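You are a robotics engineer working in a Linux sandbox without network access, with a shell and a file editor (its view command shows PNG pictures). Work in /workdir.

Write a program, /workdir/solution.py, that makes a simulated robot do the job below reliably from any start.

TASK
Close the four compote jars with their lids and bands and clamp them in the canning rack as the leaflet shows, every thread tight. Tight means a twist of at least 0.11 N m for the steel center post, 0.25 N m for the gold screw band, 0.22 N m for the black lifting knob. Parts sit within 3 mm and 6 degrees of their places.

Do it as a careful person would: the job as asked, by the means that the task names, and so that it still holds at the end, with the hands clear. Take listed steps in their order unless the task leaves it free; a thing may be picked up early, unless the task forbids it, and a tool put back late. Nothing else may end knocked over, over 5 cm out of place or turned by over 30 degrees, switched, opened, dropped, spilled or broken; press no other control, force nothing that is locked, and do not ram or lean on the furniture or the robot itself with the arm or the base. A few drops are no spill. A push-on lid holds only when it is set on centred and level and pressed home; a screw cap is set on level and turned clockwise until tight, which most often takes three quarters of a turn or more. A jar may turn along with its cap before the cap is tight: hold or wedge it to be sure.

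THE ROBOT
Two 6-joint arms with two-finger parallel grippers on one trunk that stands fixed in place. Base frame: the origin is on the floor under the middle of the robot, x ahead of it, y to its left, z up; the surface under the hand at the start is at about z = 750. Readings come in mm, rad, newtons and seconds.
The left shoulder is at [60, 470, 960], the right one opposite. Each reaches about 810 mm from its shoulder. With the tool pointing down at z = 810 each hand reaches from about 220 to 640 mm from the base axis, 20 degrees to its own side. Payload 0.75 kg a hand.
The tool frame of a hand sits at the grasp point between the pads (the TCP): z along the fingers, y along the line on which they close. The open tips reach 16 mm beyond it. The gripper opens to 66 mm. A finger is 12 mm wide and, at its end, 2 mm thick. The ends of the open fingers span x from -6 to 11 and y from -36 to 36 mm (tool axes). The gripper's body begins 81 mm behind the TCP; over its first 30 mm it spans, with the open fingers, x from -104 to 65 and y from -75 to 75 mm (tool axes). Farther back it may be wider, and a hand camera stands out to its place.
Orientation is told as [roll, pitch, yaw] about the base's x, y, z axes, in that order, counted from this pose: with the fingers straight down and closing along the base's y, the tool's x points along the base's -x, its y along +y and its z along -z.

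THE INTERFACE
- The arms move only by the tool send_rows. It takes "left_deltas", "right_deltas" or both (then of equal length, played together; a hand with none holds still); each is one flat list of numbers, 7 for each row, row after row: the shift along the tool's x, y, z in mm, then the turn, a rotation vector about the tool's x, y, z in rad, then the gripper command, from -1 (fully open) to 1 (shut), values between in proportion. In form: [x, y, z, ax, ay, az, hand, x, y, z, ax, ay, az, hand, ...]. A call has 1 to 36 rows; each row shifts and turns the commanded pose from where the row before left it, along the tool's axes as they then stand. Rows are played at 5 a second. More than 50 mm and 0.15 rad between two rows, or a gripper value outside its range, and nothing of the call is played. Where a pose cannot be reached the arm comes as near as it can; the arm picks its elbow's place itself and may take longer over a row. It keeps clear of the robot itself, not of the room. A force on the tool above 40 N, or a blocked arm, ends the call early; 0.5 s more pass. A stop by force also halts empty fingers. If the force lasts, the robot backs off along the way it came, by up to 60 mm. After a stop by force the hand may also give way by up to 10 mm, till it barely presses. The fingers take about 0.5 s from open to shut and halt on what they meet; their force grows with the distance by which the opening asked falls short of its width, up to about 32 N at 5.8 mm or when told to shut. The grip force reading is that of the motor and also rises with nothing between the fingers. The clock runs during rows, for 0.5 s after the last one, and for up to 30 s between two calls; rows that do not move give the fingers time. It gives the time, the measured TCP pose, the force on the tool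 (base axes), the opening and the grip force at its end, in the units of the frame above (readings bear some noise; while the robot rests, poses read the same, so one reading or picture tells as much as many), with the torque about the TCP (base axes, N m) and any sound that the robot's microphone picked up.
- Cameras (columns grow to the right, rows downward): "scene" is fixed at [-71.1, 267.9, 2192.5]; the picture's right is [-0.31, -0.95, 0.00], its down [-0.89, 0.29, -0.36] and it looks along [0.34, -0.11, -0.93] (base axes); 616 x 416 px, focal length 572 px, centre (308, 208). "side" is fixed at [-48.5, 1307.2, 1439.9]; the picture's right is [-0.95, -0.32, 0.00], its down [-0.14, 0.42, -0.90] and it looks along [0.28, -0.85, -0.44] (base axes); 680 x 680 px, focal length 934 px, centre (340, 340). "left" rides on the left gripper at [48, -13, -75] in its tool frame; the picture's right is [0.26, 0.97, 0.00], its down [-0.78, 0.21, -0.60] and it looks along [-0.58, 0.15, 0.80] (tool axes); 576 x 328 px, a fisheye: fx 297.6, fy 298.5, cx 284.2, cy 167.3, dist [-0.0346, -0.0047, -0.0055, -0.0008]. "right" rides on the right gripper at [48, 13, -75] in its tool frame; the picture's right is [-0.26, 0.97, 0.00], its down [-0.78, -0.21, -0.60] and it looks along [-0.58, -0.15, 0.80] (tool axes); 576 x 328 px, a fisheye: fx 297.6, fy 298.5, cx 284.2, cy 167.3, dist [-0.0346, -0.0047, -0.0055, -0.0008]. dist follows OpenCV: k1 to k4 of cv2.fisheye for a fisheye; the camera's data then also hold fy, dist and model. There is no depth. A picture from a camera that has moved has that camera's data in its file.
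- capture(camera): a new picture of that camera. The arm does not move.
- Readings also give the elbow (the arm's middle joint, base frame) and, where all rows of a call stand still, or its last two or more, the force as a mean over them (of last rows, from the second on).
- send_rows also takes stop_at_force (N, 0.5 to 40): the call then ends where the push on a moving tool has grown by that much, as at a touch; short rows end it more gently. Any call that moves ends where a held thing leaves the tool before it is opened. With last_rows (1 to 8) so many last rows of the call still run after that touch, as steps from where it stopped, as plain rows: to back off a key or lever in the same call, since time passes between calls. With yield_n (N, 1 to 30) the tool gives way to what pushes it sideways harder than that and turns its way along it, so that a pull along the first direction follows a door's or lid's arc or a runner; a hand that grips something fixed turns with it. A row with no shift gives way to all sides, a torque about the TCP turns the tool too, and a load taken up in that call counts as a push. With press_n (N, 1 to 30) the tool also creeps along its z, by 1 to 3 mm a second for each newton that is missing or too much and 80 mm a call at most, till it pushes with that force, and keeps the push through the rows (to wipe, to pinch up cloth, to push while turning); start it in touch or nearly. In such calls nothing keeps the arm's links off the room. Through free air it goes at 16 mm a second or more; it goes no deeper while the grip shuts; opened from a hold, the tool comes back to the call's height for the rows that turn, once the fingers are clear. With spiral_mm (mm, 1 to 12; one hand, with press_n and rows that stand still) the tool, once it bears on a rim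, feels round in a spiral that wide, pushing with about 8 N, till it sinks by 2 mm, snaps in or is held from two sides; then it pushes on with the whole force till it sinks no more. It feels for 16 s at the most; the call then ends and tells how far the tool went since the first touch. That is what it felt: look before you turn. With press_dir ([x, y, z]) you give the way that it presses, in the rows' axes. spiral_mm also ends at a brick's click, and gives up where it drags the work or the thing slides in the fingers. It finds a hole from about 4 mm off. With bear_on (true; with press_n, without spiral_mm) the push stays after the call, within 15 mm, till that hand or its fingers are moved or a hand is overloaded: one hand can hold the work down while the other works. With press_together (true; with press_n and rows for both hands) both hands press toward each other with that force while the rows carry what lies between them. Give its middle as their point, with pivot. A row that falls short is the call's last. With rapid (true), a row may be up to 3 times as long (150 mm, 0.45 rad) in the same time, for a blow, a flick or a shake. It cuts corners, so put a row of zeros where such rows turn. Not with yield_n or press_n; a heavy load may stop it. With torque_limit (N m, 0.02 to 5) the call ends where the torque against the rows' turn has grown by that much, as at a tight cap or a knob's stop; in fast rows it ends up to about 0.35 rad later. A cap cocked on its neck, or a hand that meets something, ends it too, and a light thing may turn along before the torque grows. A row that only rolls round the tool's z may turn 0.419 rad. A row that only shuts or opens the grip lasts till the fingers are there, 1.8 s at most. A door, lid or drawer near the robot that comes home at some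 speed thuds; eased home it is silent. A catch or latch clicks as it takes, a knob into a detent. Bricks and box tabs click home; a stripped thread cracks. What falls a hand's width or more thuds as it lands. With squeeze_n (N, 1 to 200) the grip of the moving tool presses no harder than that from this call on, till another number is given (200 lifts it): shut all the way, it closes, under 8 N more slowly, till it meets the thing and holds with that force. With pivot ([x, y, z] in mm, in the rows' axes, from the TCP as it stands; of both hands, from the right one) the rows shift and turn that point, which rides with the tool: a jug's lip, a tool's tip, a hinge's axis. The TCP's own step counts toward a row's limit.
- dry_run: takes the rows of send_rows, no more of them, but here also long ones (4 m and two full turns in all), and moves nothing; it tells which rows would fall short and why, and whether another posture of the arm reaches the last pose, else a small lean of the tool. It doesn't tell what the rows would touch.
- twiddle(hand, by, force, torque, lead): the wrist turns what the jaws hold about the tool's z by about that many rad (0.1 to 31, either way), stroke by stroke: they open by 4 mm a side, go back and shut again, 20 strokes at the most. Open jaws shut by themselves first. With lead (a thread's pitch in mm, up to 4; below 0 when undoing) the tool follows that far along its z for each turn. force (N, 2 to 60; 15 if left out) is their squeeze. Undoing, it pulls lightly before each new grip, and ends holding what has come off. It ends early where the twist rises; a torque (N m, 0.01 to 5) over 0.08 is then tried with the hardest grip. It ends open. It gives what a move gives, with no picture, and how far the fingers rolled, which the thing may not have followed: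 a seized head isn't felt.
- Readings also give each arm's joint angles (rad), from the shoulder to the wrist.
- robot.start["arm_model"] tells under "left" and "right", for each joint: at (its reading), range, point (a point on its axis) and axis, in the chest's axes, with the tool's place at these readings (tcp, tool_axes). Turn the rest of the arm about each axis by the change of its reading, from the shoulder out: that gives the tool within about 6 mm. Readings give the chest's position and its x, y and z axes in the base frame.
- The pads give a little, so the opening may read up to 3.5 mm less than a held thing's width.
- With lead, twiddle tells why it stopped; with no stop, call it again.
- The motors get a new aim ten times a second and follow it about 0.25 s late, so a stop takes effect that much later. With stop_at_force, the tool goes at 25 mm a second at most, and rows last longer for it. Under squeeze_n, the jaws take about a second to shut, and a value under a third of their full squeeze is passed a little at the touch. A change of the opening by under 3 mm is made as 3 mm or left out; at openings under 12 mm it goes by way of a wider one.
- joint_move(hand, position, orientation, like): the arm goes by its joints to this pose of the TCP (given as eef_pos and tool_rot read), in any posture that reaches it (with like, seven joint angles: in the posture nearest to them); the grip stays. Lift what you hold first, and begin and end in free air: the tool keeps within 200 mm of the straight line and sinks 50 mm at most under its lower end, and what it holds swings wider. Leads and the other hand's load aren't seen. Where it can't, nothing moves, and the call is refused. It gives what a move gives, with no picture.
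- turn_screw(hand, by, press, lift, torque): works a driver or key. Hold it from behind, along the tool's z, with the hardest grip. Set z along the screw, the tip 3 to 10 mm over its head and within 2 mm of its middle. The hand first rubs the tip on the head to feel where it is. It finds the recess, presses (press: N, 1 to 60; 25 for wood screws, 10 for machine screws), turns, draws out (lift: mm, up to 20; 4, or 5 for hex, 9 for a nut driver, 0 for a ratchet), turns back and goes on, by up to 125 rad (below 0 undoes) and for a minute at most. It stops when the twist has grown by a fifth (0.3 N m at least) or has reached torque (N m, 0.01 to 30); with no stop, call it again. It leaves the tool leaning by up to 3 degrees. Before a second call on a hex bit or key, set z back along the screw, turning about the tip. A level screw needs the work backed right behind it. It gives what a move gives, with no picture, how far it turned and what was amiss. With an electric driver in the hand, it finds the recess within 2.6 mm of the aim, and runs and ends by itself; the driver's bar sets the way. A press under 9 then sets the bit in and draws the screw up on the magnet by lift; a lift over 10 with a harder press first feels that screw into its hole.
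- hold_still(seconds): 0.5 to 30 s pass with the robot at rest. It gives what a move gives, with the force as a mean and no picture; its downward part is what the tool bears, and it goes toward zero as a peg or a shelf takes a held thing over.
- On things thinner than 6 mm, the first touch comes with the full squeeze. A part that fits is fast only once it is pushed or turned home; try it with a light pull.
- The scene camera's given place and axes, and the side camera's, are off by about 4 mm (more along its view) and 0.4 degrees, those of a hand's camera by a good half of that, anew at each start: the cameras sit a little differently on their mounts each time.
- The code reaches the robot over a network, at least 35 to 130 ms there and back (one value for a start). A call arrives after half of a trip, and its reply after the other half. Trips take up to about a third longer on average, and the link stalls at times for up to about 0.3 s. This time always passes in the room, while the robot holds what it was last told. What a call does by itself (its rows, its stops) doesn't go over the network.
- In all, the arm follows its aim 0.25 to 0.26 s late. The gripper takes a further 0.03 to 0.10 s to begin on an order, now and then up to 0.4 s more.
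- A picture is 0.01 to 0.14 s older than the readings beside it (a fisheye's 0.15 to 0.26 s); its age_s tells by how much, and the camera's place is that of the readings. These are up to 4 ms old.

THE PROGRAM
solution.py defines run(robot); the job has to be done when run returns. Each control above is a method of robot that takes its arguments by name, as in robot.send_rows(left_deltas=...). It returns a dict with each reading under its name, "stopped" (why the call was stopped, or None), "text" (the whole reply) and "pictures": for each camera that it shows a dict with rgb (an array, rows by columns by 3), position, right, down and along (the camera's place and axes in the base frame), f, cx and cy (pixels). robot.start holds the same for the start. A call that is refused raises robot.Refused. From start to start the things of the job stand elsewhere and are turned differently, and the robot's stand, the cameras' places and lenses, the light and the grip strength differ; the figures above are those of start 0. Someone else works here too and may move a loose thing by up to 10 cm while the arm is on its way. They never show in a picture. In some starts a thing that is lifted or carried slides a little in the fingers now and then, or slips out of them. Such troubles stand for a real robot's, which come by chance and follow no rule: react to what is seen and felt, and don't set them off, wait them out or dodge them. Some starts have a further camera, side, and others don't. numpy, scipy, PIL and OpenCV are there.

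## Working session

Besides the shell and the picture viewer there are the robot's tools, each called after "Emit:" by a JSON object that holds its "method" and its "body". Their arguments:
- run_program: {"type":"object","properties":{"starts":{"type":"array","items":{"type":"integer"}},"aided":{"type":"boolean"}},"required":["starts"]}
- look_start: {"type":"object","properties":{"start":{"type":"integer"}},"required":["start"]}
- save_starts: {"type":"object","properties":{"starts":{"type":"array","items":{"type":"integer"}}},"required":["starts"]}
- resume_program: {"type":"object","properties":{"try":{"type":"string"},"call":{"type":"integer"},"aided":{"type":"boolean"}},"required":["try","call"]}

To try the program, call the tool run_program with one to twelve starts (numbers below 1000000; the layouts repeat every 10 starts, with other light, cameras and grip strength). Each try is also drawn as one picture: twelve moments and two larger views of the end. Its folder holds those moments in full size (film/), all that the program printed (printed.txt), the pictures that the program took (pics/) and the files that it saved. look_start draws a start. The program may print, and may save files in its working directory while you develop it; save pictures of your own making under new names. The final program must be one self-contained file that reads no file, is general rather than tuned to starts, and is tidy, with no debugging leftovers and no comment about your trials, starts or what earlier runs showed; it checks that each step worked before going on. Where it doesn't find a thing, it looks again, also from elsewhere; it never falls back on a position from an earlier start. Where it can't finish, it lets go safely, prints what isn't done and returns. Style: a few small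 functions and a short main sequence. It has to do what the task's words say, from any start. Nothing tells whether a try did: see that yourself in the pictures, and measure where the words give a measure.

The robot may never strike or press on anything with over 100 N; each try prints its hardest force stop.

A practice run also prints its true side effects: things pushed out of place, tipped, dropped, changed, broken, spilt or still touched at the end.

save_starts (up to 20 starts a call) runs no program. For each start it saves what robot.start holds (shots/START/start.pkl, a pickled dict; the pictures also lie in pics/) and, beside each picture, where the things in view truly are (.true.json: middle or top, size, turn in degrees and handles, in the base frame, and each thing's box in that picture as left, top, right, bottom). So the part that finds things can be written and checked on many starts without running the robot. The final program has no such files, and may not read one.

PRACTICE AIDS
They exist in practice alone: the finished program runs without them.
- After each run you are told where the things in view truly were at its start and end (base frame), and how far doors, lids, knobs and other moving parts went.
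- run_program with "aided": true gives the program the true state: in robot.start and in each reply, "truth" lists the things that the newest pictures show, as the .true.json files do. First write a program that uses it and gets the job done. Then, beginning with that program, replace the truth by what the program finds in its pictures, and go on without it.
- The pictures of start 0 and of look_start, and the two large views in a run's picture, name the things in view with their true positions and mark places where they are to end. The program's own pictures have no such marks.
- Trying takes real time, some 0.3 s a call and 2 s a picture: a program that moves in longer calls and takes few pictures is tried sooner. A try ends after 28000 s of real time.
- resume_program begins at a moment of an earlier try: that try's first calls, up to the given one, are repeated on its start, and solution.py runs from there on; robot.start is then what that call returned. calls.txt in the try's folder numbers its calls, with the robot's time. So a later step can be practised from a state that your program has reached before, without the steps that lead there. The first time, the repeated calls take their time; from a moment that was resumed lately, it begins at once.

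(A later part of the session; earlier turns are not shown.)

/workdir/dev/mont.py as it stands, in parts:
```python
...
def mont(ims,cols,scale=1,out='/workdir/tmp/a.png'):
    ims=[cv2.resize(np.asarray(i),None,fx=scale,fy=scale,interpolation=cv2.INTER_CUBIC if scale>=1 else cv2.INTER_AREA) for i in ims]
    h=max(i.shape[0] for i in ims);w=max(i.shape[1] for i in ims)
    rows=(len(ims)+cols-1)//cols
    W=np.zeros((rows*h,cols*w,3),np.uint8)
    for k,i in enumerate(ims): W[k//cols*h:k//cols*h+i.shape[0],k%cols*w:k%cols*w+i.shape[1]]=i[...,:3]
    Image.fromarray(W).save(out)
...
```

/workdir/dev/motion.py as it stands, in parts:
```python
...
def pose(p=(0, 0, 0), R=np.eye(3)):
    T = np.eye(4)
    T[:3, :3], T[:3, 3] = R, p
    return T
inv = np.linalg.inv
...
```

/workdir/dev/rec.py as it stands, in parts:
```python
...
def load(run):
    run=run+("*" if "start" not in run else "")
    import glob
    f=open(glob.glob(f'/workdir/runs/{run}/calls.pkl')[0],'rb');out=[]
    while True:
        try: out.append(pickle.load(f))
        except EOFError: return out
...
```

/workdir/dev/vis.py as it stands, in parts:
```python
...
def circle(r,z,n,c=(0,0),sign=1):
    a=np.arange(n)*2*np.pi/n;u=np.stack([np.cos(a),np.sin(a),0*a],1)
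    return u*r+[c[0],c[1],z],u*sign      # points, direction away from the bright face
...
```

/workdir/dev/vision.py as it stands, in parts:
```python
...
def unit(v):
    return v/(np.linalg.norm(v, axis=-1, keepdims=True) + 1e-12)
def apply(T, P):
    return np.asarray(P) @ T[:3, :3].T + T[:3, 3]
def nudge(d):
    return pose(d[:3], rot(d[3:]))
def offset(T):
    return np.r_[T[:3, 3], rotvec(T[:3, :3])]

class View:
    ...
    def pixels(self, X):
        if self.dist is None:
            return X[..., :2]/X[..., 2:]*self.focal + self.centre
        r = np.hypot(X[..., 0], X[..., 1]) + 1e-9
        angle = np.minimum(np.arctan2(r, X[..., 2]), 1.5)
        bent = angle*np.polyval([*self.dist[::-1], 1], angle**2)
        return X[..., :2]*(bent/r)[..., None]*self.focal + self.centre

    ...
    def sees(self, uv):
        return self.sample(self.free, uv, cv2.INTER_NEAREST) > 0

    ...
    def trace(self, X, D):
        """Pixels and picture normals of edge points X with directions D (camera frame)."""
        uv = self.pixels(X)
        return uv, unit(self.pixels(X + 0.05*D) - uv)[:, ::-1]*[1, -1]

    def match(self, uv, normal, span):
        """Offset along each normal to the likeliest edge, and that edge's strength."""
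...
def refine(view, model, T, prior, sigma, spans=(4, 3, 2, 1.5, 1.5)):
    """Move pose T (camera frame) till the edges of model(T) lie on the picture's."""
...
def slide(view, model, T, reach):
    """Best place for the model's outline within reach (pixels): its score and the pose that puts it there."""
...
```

View /workdir/tmp/a.png

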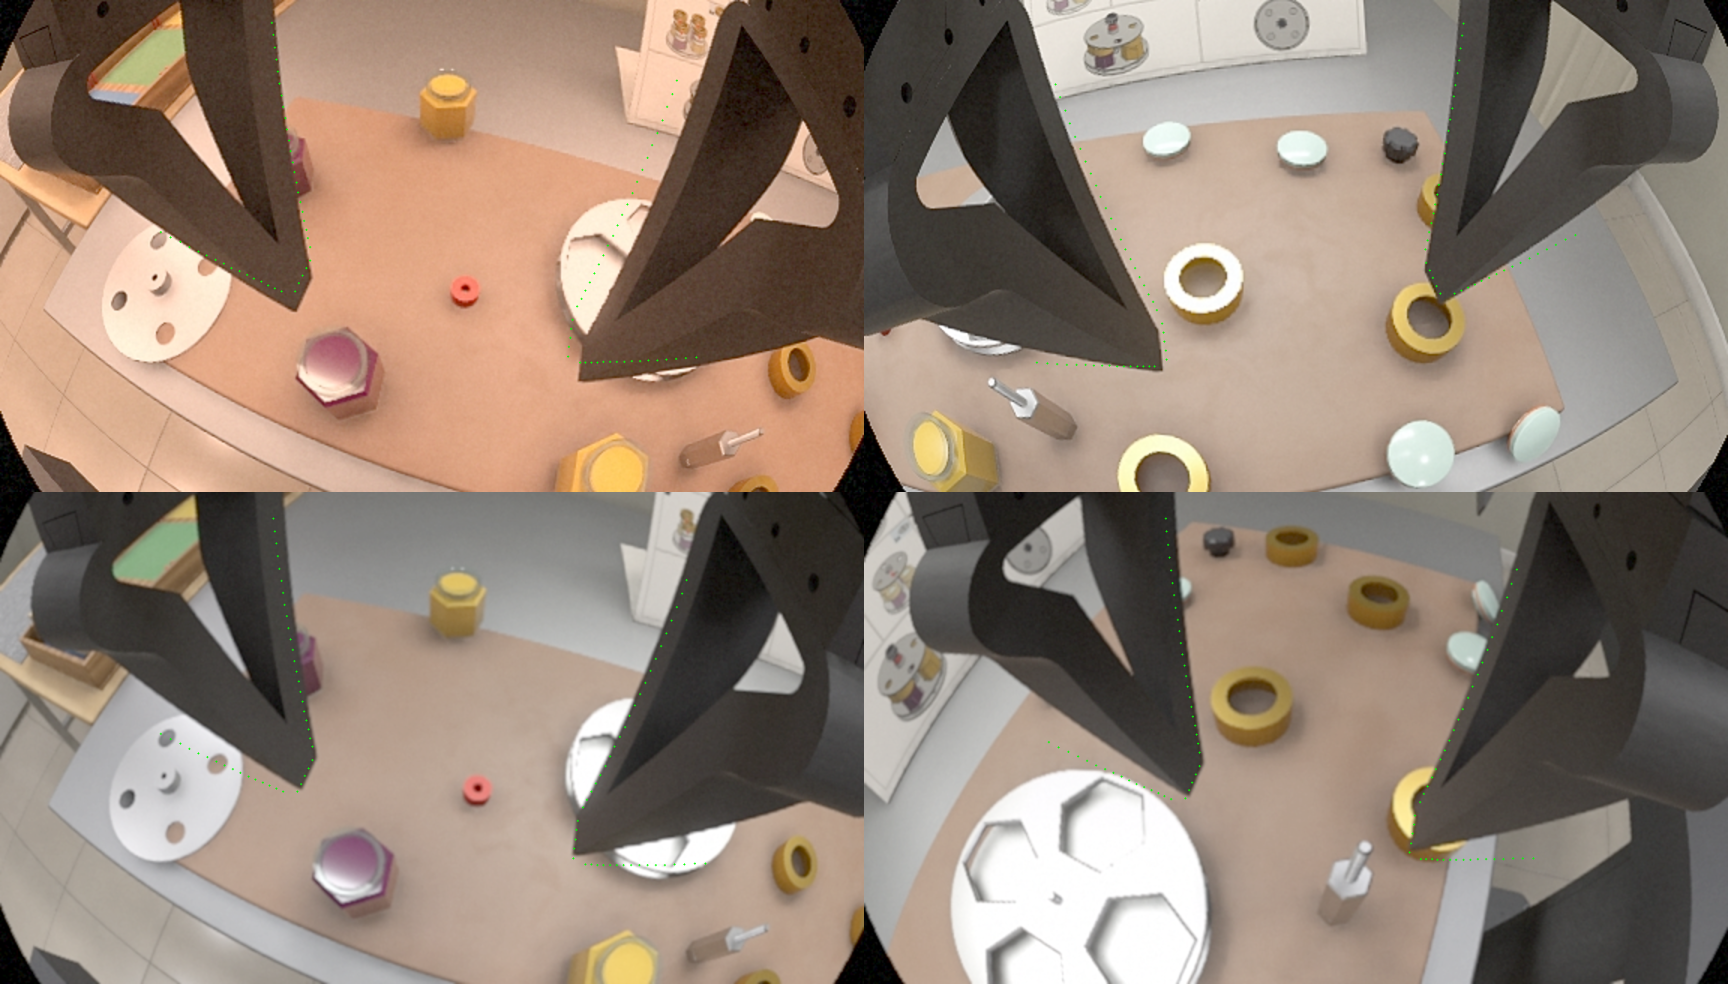

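```bash
cd /workdir; cat > tmp/t6.py <<'E'
import sys; sys.path.insert(0,'/workdir/dev')
from vision import *; from mont import mont
import pickle
from scipy.optimize import least_squares
np.set_printoptions(precision=2,suppress=True,linewidth=200)
data,mounts,names=pickle.load(open('tmp/fing.pkl','rb'))
def lines(g,gap):
    A,B,B2,C,Dd=g[0:3],g[3:6],g[6:9],np.r_[g[9:11],-35],np.r_[g[11:13],-10]
    P=[];D=[]
    for s in(1,-1):
        for a,b,n in((A,C,22),(A,B,6),(B2,Dd,16)):
            t=np.linspace(.2,.8,n)[:,None] if n<10 else np.linspace(.08,1,n)[:,None]
            P.append((a+(b-a)*t+[0,gap/2,0])*[1,s,1]);D.append(np.tile(unit(b-a)*[1,s,1],(n,1)))
    return np.concatenate(P),np.concatenate(D)
g=np.array([-4,0,16, 8,0,16, 8,1.5,16, -18.5,5, 14.5,11.])
TT=[inv(m) for m in mounts]   # tool in camera
sig=[2.2]*3+[.004]*3
def flip(d): return d
for it in range(9):
    obs=[]
    for i,(v,m,gap) in enumerate(data):
        model=lambda T:lines(g,gap)
        if it<4:
            if i<40:
                best=None
                for dz in(-4,-2,0,2,4):
                    T=pose([0,0,dz])@inv(mounts[m]); s,T=slide(v,model,T,16)
                    if best is None or s>best[0]:best=(s,T)
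                # keep orientation
                TT[m]=best[1]
        if i<40:
            # prior about the camera, not the tool: small angle * lever
            f=refine(v,model,TT[m],inv(mounts[m]),sig,(6,4,3,2,1.5) if it<5 else (2,1.5));TT[m]=f.T
            if it==8 and i%4<2: print(names[m],inv(f.T)[:3,3]-mounts[m][:3,3],np.degrees(offset(mounts[m]@f.T)[3:]),round(f.share,2),f.spread[:3])
        P,D=model(0);uv,n=v.trace(apply(TT[m],P),D@TT[m][:3,:3].T)
        miss,w=v.match(uv,n,6 if it<4 else 2);w=w*v.sees(uv)
        obs.append((uv+n*miss[:,None],n,w))
    def res(x):
        gg=x[:13];d=x[13:].reshape(-1,6);out=[]
        for (v,m,gap),(t,n,w) in zip(data,obs):
            out.append(((v.pixels(apply(TT[m]@nudge(d[m]),lines(gg,gap)[0]))-t)*n).sum(1)*np.sqrt(w))
        pr=[offset(mounts[m]@TT[m]@nudge(d[m]))/sig*.4 for m in range(40)]
        return np.concatenate(out+pr+[(gg-g)*.05,[(gg[2]-gg[5])*3,(gg[5]-gg[8])*3,(gg[1]-gg[4])*3,(gg[3]-gg[6])*3]])
    from scipy.sparse import lil_matrix
    n=len(obs[0][2]);S=lil_matrix((len(res(np.r_[g,np.zeros(240)])),253));S[:,:13]=1
    for i,(v,m,gap) in enumerate(data): S[i*n:(i+1)*n,13+6*m:19+6*m]=1
    for m in range(40): S[len(data)*n+6*m:len(data)*n+6*m+6,13+6*m:19+6*m]=1
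    r=least_squares(res,np.r_[g,np.zeros(240)],jac_sparsity=S,loss='cauchy',f_scale=1.5 if it<4 else .5,x_scale=np.r_[np.ones(13),np.tile([1,1,1,.01,.01,.01],40)],max_nfev=12)
    g=r.x[:13]
    for m in range(40): TT[m]=TT[m]@nudge(r.x[13+6*m:19+6*m])
    print(it,g,np.median(np.abs(r.fun)))
d=np.array([inv(TT[m])[:3,3] for m in range(40)]);print(d[::2].mean(0),d[1::2].mean(0),d[::2].std(0),(d-mounts[:,:3,3]).std(0))
print('start8 left',d[16]-mounts[16][:3,3])
ims=[]
for i in(16,17,41,43):
    v,m,gap=data[i];im=cv2.resize((255*(v.rgb/255.)**.6).astype(np.uint8),None,fx=2,fy=2,interpolation=cv2.INTER_CUBIC)
    for q in v.pixels(apply(TT[m],lines(g,gap)[0])): cv2.circle(im,tuple((q*2+.5).round().astype(int)),1,(0,255,0),-1)
    ims.append(im[::-1,::-1])
mont(ims[:4],2,.6)
E
time python3 tmp/t6.py
```

```text
0 [ -2.11   0.25  16.01   8.01  -0.16  16.04   8.38   1.54  16.11 -18.86   4.57  14.19  11.  ] 0.16235271322480188
1 [ -1.74   0.14  16.19   8.02  -0.08  16.09   8.38   1.59  16.12 -18.98   4.59  14.14  11.05] 0.09644062973248434
2 [ -1.59   0.07  16.21   8.03  -0.03  16.1    8.37   1.61  16.13 -19.01   4.61  14.13  11.09] 0.09005752813432014
3 [ -1.54   0.06  16.22   8.04   0.01  16.12   8.37   1.63  16.14 -19.02   4.62  14.11  11.12] 0.08863314520053364
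4 [ -1.49   0.05  16.21   8.04   0.03  16.13   8.36   1.64  16.14 -19.02   4.62  14.11  11.15] 0.08346978163032054
5 [ -1.46   0.03  16.21   8.05   0.05  16.15   8.36   1.66  16.14 -19.02   4.61  14.09  11.19] 0.08264653421430243
6 [ -1.46   0.03  16.2    8.05   0.05  16.15   8.35   1.67  16.14 -19.03   4.62  14.08  11.22] 0.08264197053798582
7 [ -1.43   0.02  16.18   8.05   0.06  16.16   8.35   1.68  16.15 -19.03   4.62  14.08  11.25] 0.0819062175933995
(0, 'left') [-0.2   2.02 -1.95] [-0.03 -0.01  0.03] 1.0 [0.06 0.06 0.17]
(0, 'right') [-1.78 -0.07  1.18] [ 0.02 -0.01  0.07] 0.98 [0.06 0.06 0.16]
(2, 'left') [-1.88  0.99  1.86] [ 0.04 -0.04 -0.13] 0.99 [0.06 0.06 0.16]
(2, 'right') [-1.34 -1.32  4.09] [-0.06 -0.05 -0.09] 0.97 [0.06 0.06 0.16]
(4, 'left') [0.47 1.55 0.36] [0.13 0.02 0.06] 0.97 [0.07 0.06 0.18]
(4, 'right') [ 0.37 -0.06 -0.1 ] [-0.07  0.04  0.15] 0.99 [0.06 0.06 0.17]
(6, 'left') [-0.37 -1.35  3.13] [-0.14 -0.12  0.28] 0.97 [0.06 0.06 0.17]
(6, 'right') [-2.85 -4.53  3.34] [ 0.    0.09 -0.01] 0.95 [0.06 0.06 0.17]
(8, 'left') [-3.71  2.66  0.62] [0.1  0.12 0.18] 1.0 [0.06 0.06 0.17]
(8, 'right') [-0.4  -0.97 -0.41] [-0.07  0.12 -0.01] 0.98 [0.06 0.06 0.17]
(10, 'left') [ 0.46 -1.1   0.96] [-0.09  0.1   0.04] 0.99 [0.06 0.06 0.17]
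(10, 'right') [-1.4   1.05 -1.93] [ 0.06 -0.02 -0.09] 0.98 [0.06 0.06 0.17]
(12, 'left') [ 0.52 -2.29 -1.19] [ 0.09 -0.04  0.03] 1.0 [0.06 0.06 0.17]
(12, 'right') [2.24 0.76 0.21] [ 0.07 -0.02 -0.01] 0.97 [0.07 0.06 0.17]
(14, 'left') [ 2.94 -0.37 -2.11] [ 0.09 -0.11  0.15] 0.95 [0.07 0.07 0.21]
(14, 'right') [ 1.05 -1.39 -0.52] [-0.05  0.05  0.15] 0.97 [0.06 0.06 0.18]
(16, 'left') [ 0.35 -2.15  1.38] [ 0.11  0.   -0.02] 0.99 [0.06 0.06 0.18]
(16, 'right') [-1.26 -0.52  2.12] [ 0.23  0.07 -0.23] 1.0 [0.06 0.06 0.17]
(18, 'left') [ 3.19 -0.08 -1.42] [0.02 0.01 0.13] 0.97 [0.07 0.06 0.18]
(18, 'right') [-3.19  0.2   0.76] [ 0.05  0.01 -0.08] 0.99 [0.06 0.05 0.16]
8 [ -1.43   0.02  16.17   8.06   0.06  16.17   8.34   1.69  16.15 -19.04   4.63  14.07  11.27] 0.08300536136422385
[ 47.39 -12.14 -74.48] [ 46.59  12.21 -74.52] [1.71 1.32 1.87] [2.07 1.36 2.18]
start8 left [-3.7   2.65  0.62]
real	0m31.646s
user	0m31.049s
sys	0m0.573s
```

View /workdir/tmp/a.png

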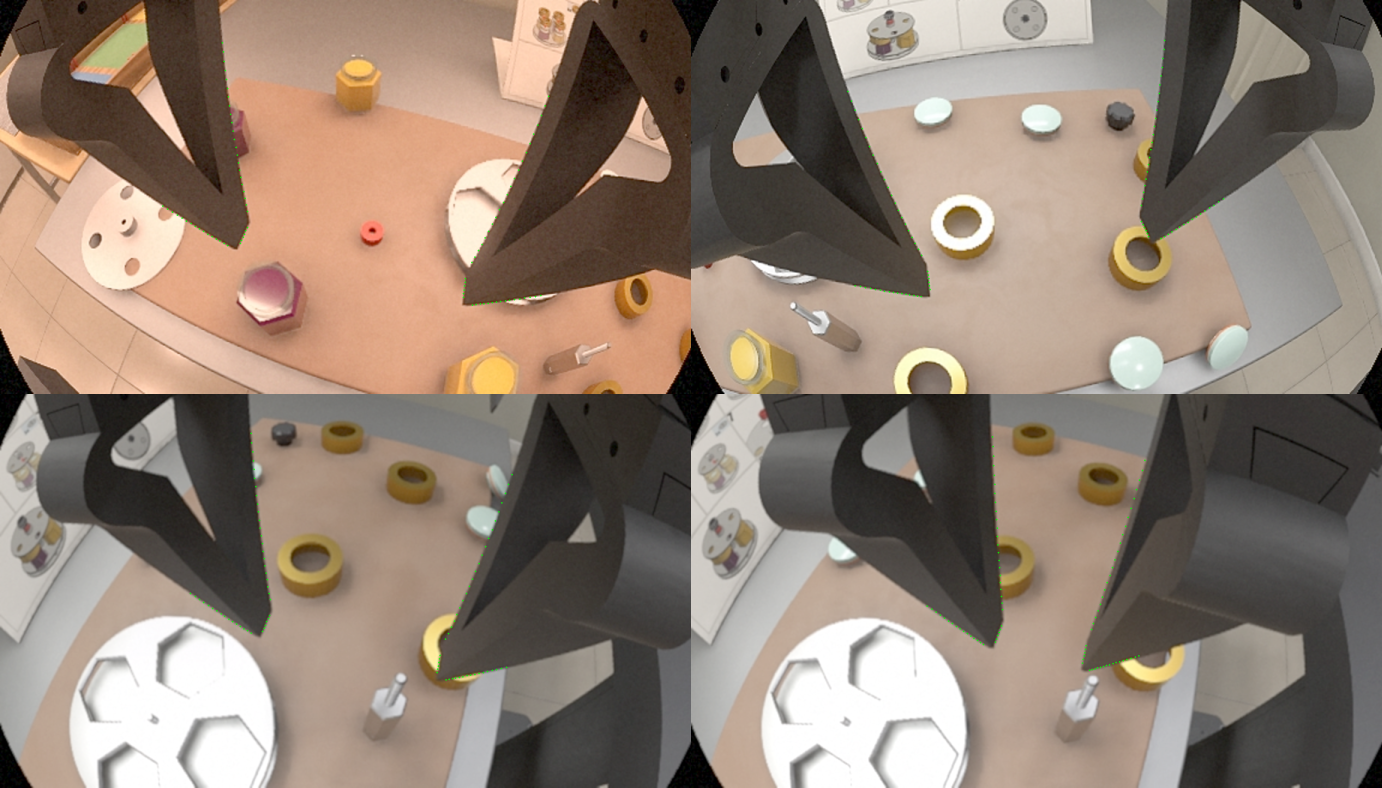

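```bash
cd /workdir; ls dev runs tmp; cat dev/motion.py
```

```text
dev:
__pycache__
kin.py
mont.py
motion.py
rec.py
vis.py
vision.py
xlib.py

runs:
002_start0
003_start7
004_start8
005_start8
006_start1
006_start11
006_start14
007_start18

tmp:
a.png
fing.pkl
m.png
summ.py
t1.py
t2.py
t3.py
t4.py
t5.py
t6.py
top.py
import numpy as np, cv2
from scipy.spatial.transform import Rotation

UPPER_ARM = np.array([59.5, 0.0, 300.0])
FOREARM, HAND = 300.0, 199.7
JOINT_LOW = np.array([-3.0, -1.75, 0.42, -2.2, 0.2, -3.0])
JOINT_HIGH = np.array([3.0, 1.2, 3.0, 2.2, 2.15, 3.0])
DOWN = np.diag([-1.0, 1.0, -1.0])

def rot(v):
    return cv2.Rodrigues(np.asarray(v, float))[0]
def rotvec(R):
    return Rotation.from_matrix(R).as_rotvec()
def rot_y(a):
    return rot([0, a, 0])
def rot_z(a):
    return rot([0, 0, a])
def pose(p=(0, 0, 0), R=np.eye(3)):
    T = np.eye(4)
    T[:3, :3], T[:3, 3] = R, p
    return T
inv = np.linalg.inv
def wrap(a, period=2*np.pi):
    return (a + period/2) % period - period/2

class Arm:
    def __init__(self, robot, side):
        self.robot, self.side = robot, side
        self.sign = 1 if side == 'left' else -1
        self.shoulder = np.array(robot.start['arm_model'][side]['point'][1]) + [0, 0, 960]
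        self.grip = -1.0
        self.note(robot.start)
        self.aim = self.q.copy()
        self.slack = np.radians([0.2, 0.9, 0.7, 0.2, 0.35, 0.2])
        self.bias = np.radians([0.0, -0.6, 0.3, 0.0, -0.15, 0.0])
        self.way = np.zeros(6)

    def forward(self, q):
        upper = rot_z(q[0]) @ rot_y(q[1])
        fore = upper @ rot_y(q[2])
        R = fore @ rot_z(q[3]) @ rot_y(q[4]) @ rot_z(q[5])
        return pose(self.shoulder + upper @ UPPER_ARM + fore[:, 2]*FOREARM + R[:, 2]*HAND, R)

    def inverse(self, T):
        w = T[:3, 3] - T[:3, 2]*HAND - self.shoulder
        a, crook = np.linalg.norm(UPPER_ARM), np.arctan2(UPPER_ARM[0], UPPER_ARM[2])
        bend = np.arccos(np.clip((w @ w - a*a - FOREARM**2)/(2*a*FOREARM), -1, 1))
        waist = np.arctan2(w[1], w[0])
        lift = (np.arctan2(np.hypot(w[0], w[1]), w[2]) - crook
                - np.arctan2(FOREARM*np.sin(bend), a + FOREARM*np.cos(bend)))
        M = (rot_z(waist) @ rot_y(lift + bend + crook)).T @ T[:3, :3]
        return np.array([waist, lift, bend + crook, np.arctan2(M[1, 2], M[0, 2]),
                         np.arccos(M[2, 2]), np.arctan2(M[2, 1], -M[2, 0])])

    def allows(self, q):
        return bool(np.all(q > JOINT_LOW) and np.all(q < JOINT_HIGH))

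    def note(self, reply):
        get = lambda name: reply[f'{self.side}_{name}']
        self.reply = reply
        self.read = pose(get('eef_pos'), Rotation.from_euler('xyz', get('tool_rot')).as_matrix() @ DOWN)
        self.q = self.inverse(self.read)
        self.gap, self.force, self.moment = get('finger_gap'), np.array(get('force')), np.array(get('moment'))

    def play(self, aims, rest=1, **options):
        """Send joint aims, one to a row, splitting steps that are too long."""
        rows, last = [], self.aim
        for aim in aims:
            assert np.all(aim > JOINT_LOW - [.04,.04,.15,.5,.1,.04]) and np.all(aim < JOINT_HIGH + .04), aim
            A, B = self.forward(last), self.forward(aim)
            n = int(1 + max(np.linalg.norm(B[:3, 3] - A[:3, 3])/42, np.linalg.norm(rotvec(A[:3, :3].T @ B[:3, :3]))/0.13, np.abs(aim-last).max()/0.25))
            for k in range(1, n + 1):
                B = self.forward(last + (aim - last)*k/n)
                D = inv(A) @ B
                rows.append([*D[:3, 3], *rotvec(D[:3, :3]), self.grip])
                A = B
            last = aim
        rows += [[0]*6 + [self.grip]]*rest
        self.aim = last
        for i in range(0, len(rows), 36):
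            self.note(self.robot.send_rows(**{self.side + '_deltas': np.ravel(rows[i:i+36]).tolist()}, **options))
            if self.reply['stopped']:
                self.aim = self.q.copy()
                return False
        return True

    def follow(self, path, rest=1, **options):
        """Follow joint targets, leading each joint by its friction."""
        aims, last, before = [], self.q, self.q
        for q in path:
            moves = np.abs(q - last) > 3e-4
            self.way = np.where(moves, np.sign(q - last), self.way)
            last = np.where(moves, q, last)
            aims.append(q + self.bias + self.slack*self.way)
        return self.play(aims, rest, **options)

    def line(self, T, step=30, start=None):
        """Joint targets along a path that is straight but for the swing about the shoulder."""
        def split(T):
            d = T[:3, 3] - self.shoulder
            az = np.arctan2(d[1], d[0])
            R = rot_z(-az) @ T[:3, :3] @ DOWN
            axis = np.cross([0, 0, 1], R[:, 2])
            lean = axis*np.arccos(np.clip(R[2, 2], -1, 1))/(np.linalg.norm(axis) + 1e-12)
            return np.array([az, np.hypot(d[0], d[1]), d[2], lean[0], lean[1], rotvec(rot(-lean) @ R)[2]])
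        A = self.read if start is None else start
        a, b = split(A), split(T)
        n = int(1 + max(np.linalg.norm(T[:3, 3] - A[:3, 3])/step, (np.linalg.norm(b[3:] - a[3:]) + 0*abs(b[0]-a[0]))/0.11))
        out = []
        for k in range(1, n + 1):
            c = a + (b - a)*k/n
            out.append(self.inverse(pose(self.shoulder + rot_z(c[0]) @ [c[1], 0, c[2]], rot_z(c[0]) @ rot([c[3], c[4], 0]) @ rot_z(c[5]) @ DOWN)))
        return out

    def go(self, T, step=30, rest=1, **options):
        path = self.line(T, step)
        if not all(self.allows(q) for q in path):
            print('cannot', T[:3, 3], [q.round(2) for q in path if not self.allows(q)][0])
            return False
        return self.follow(path, rest, **options)

    def resync(self):
        like = self.reply[self.side + '_joint angles']
        self.note(self.robot.joint_move(hand=self.side, position=self.read[:3, 3].tolist(),
            orientation=Rotation.from_matrix(self.read[:3, :3] @ DOWN).as_euler('xyz').tolist(), like=like)) if True else None

    def hand(self, p, spin=0, lean=0, toward=None):
        """Tool pose at p; spin and toward are counted from the direction away from the shoulder."""
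        d = np.asarray(p, float) - self.shoulder
        az = np.arctan2(d[1], d[0])
        t = az + (spin if toward is None else toward)
        return pose(p, rot(np.array([np.sin(t), -np.cos(t), 0])*lean) @ rot_z(az + spin) @ DOWN)
```

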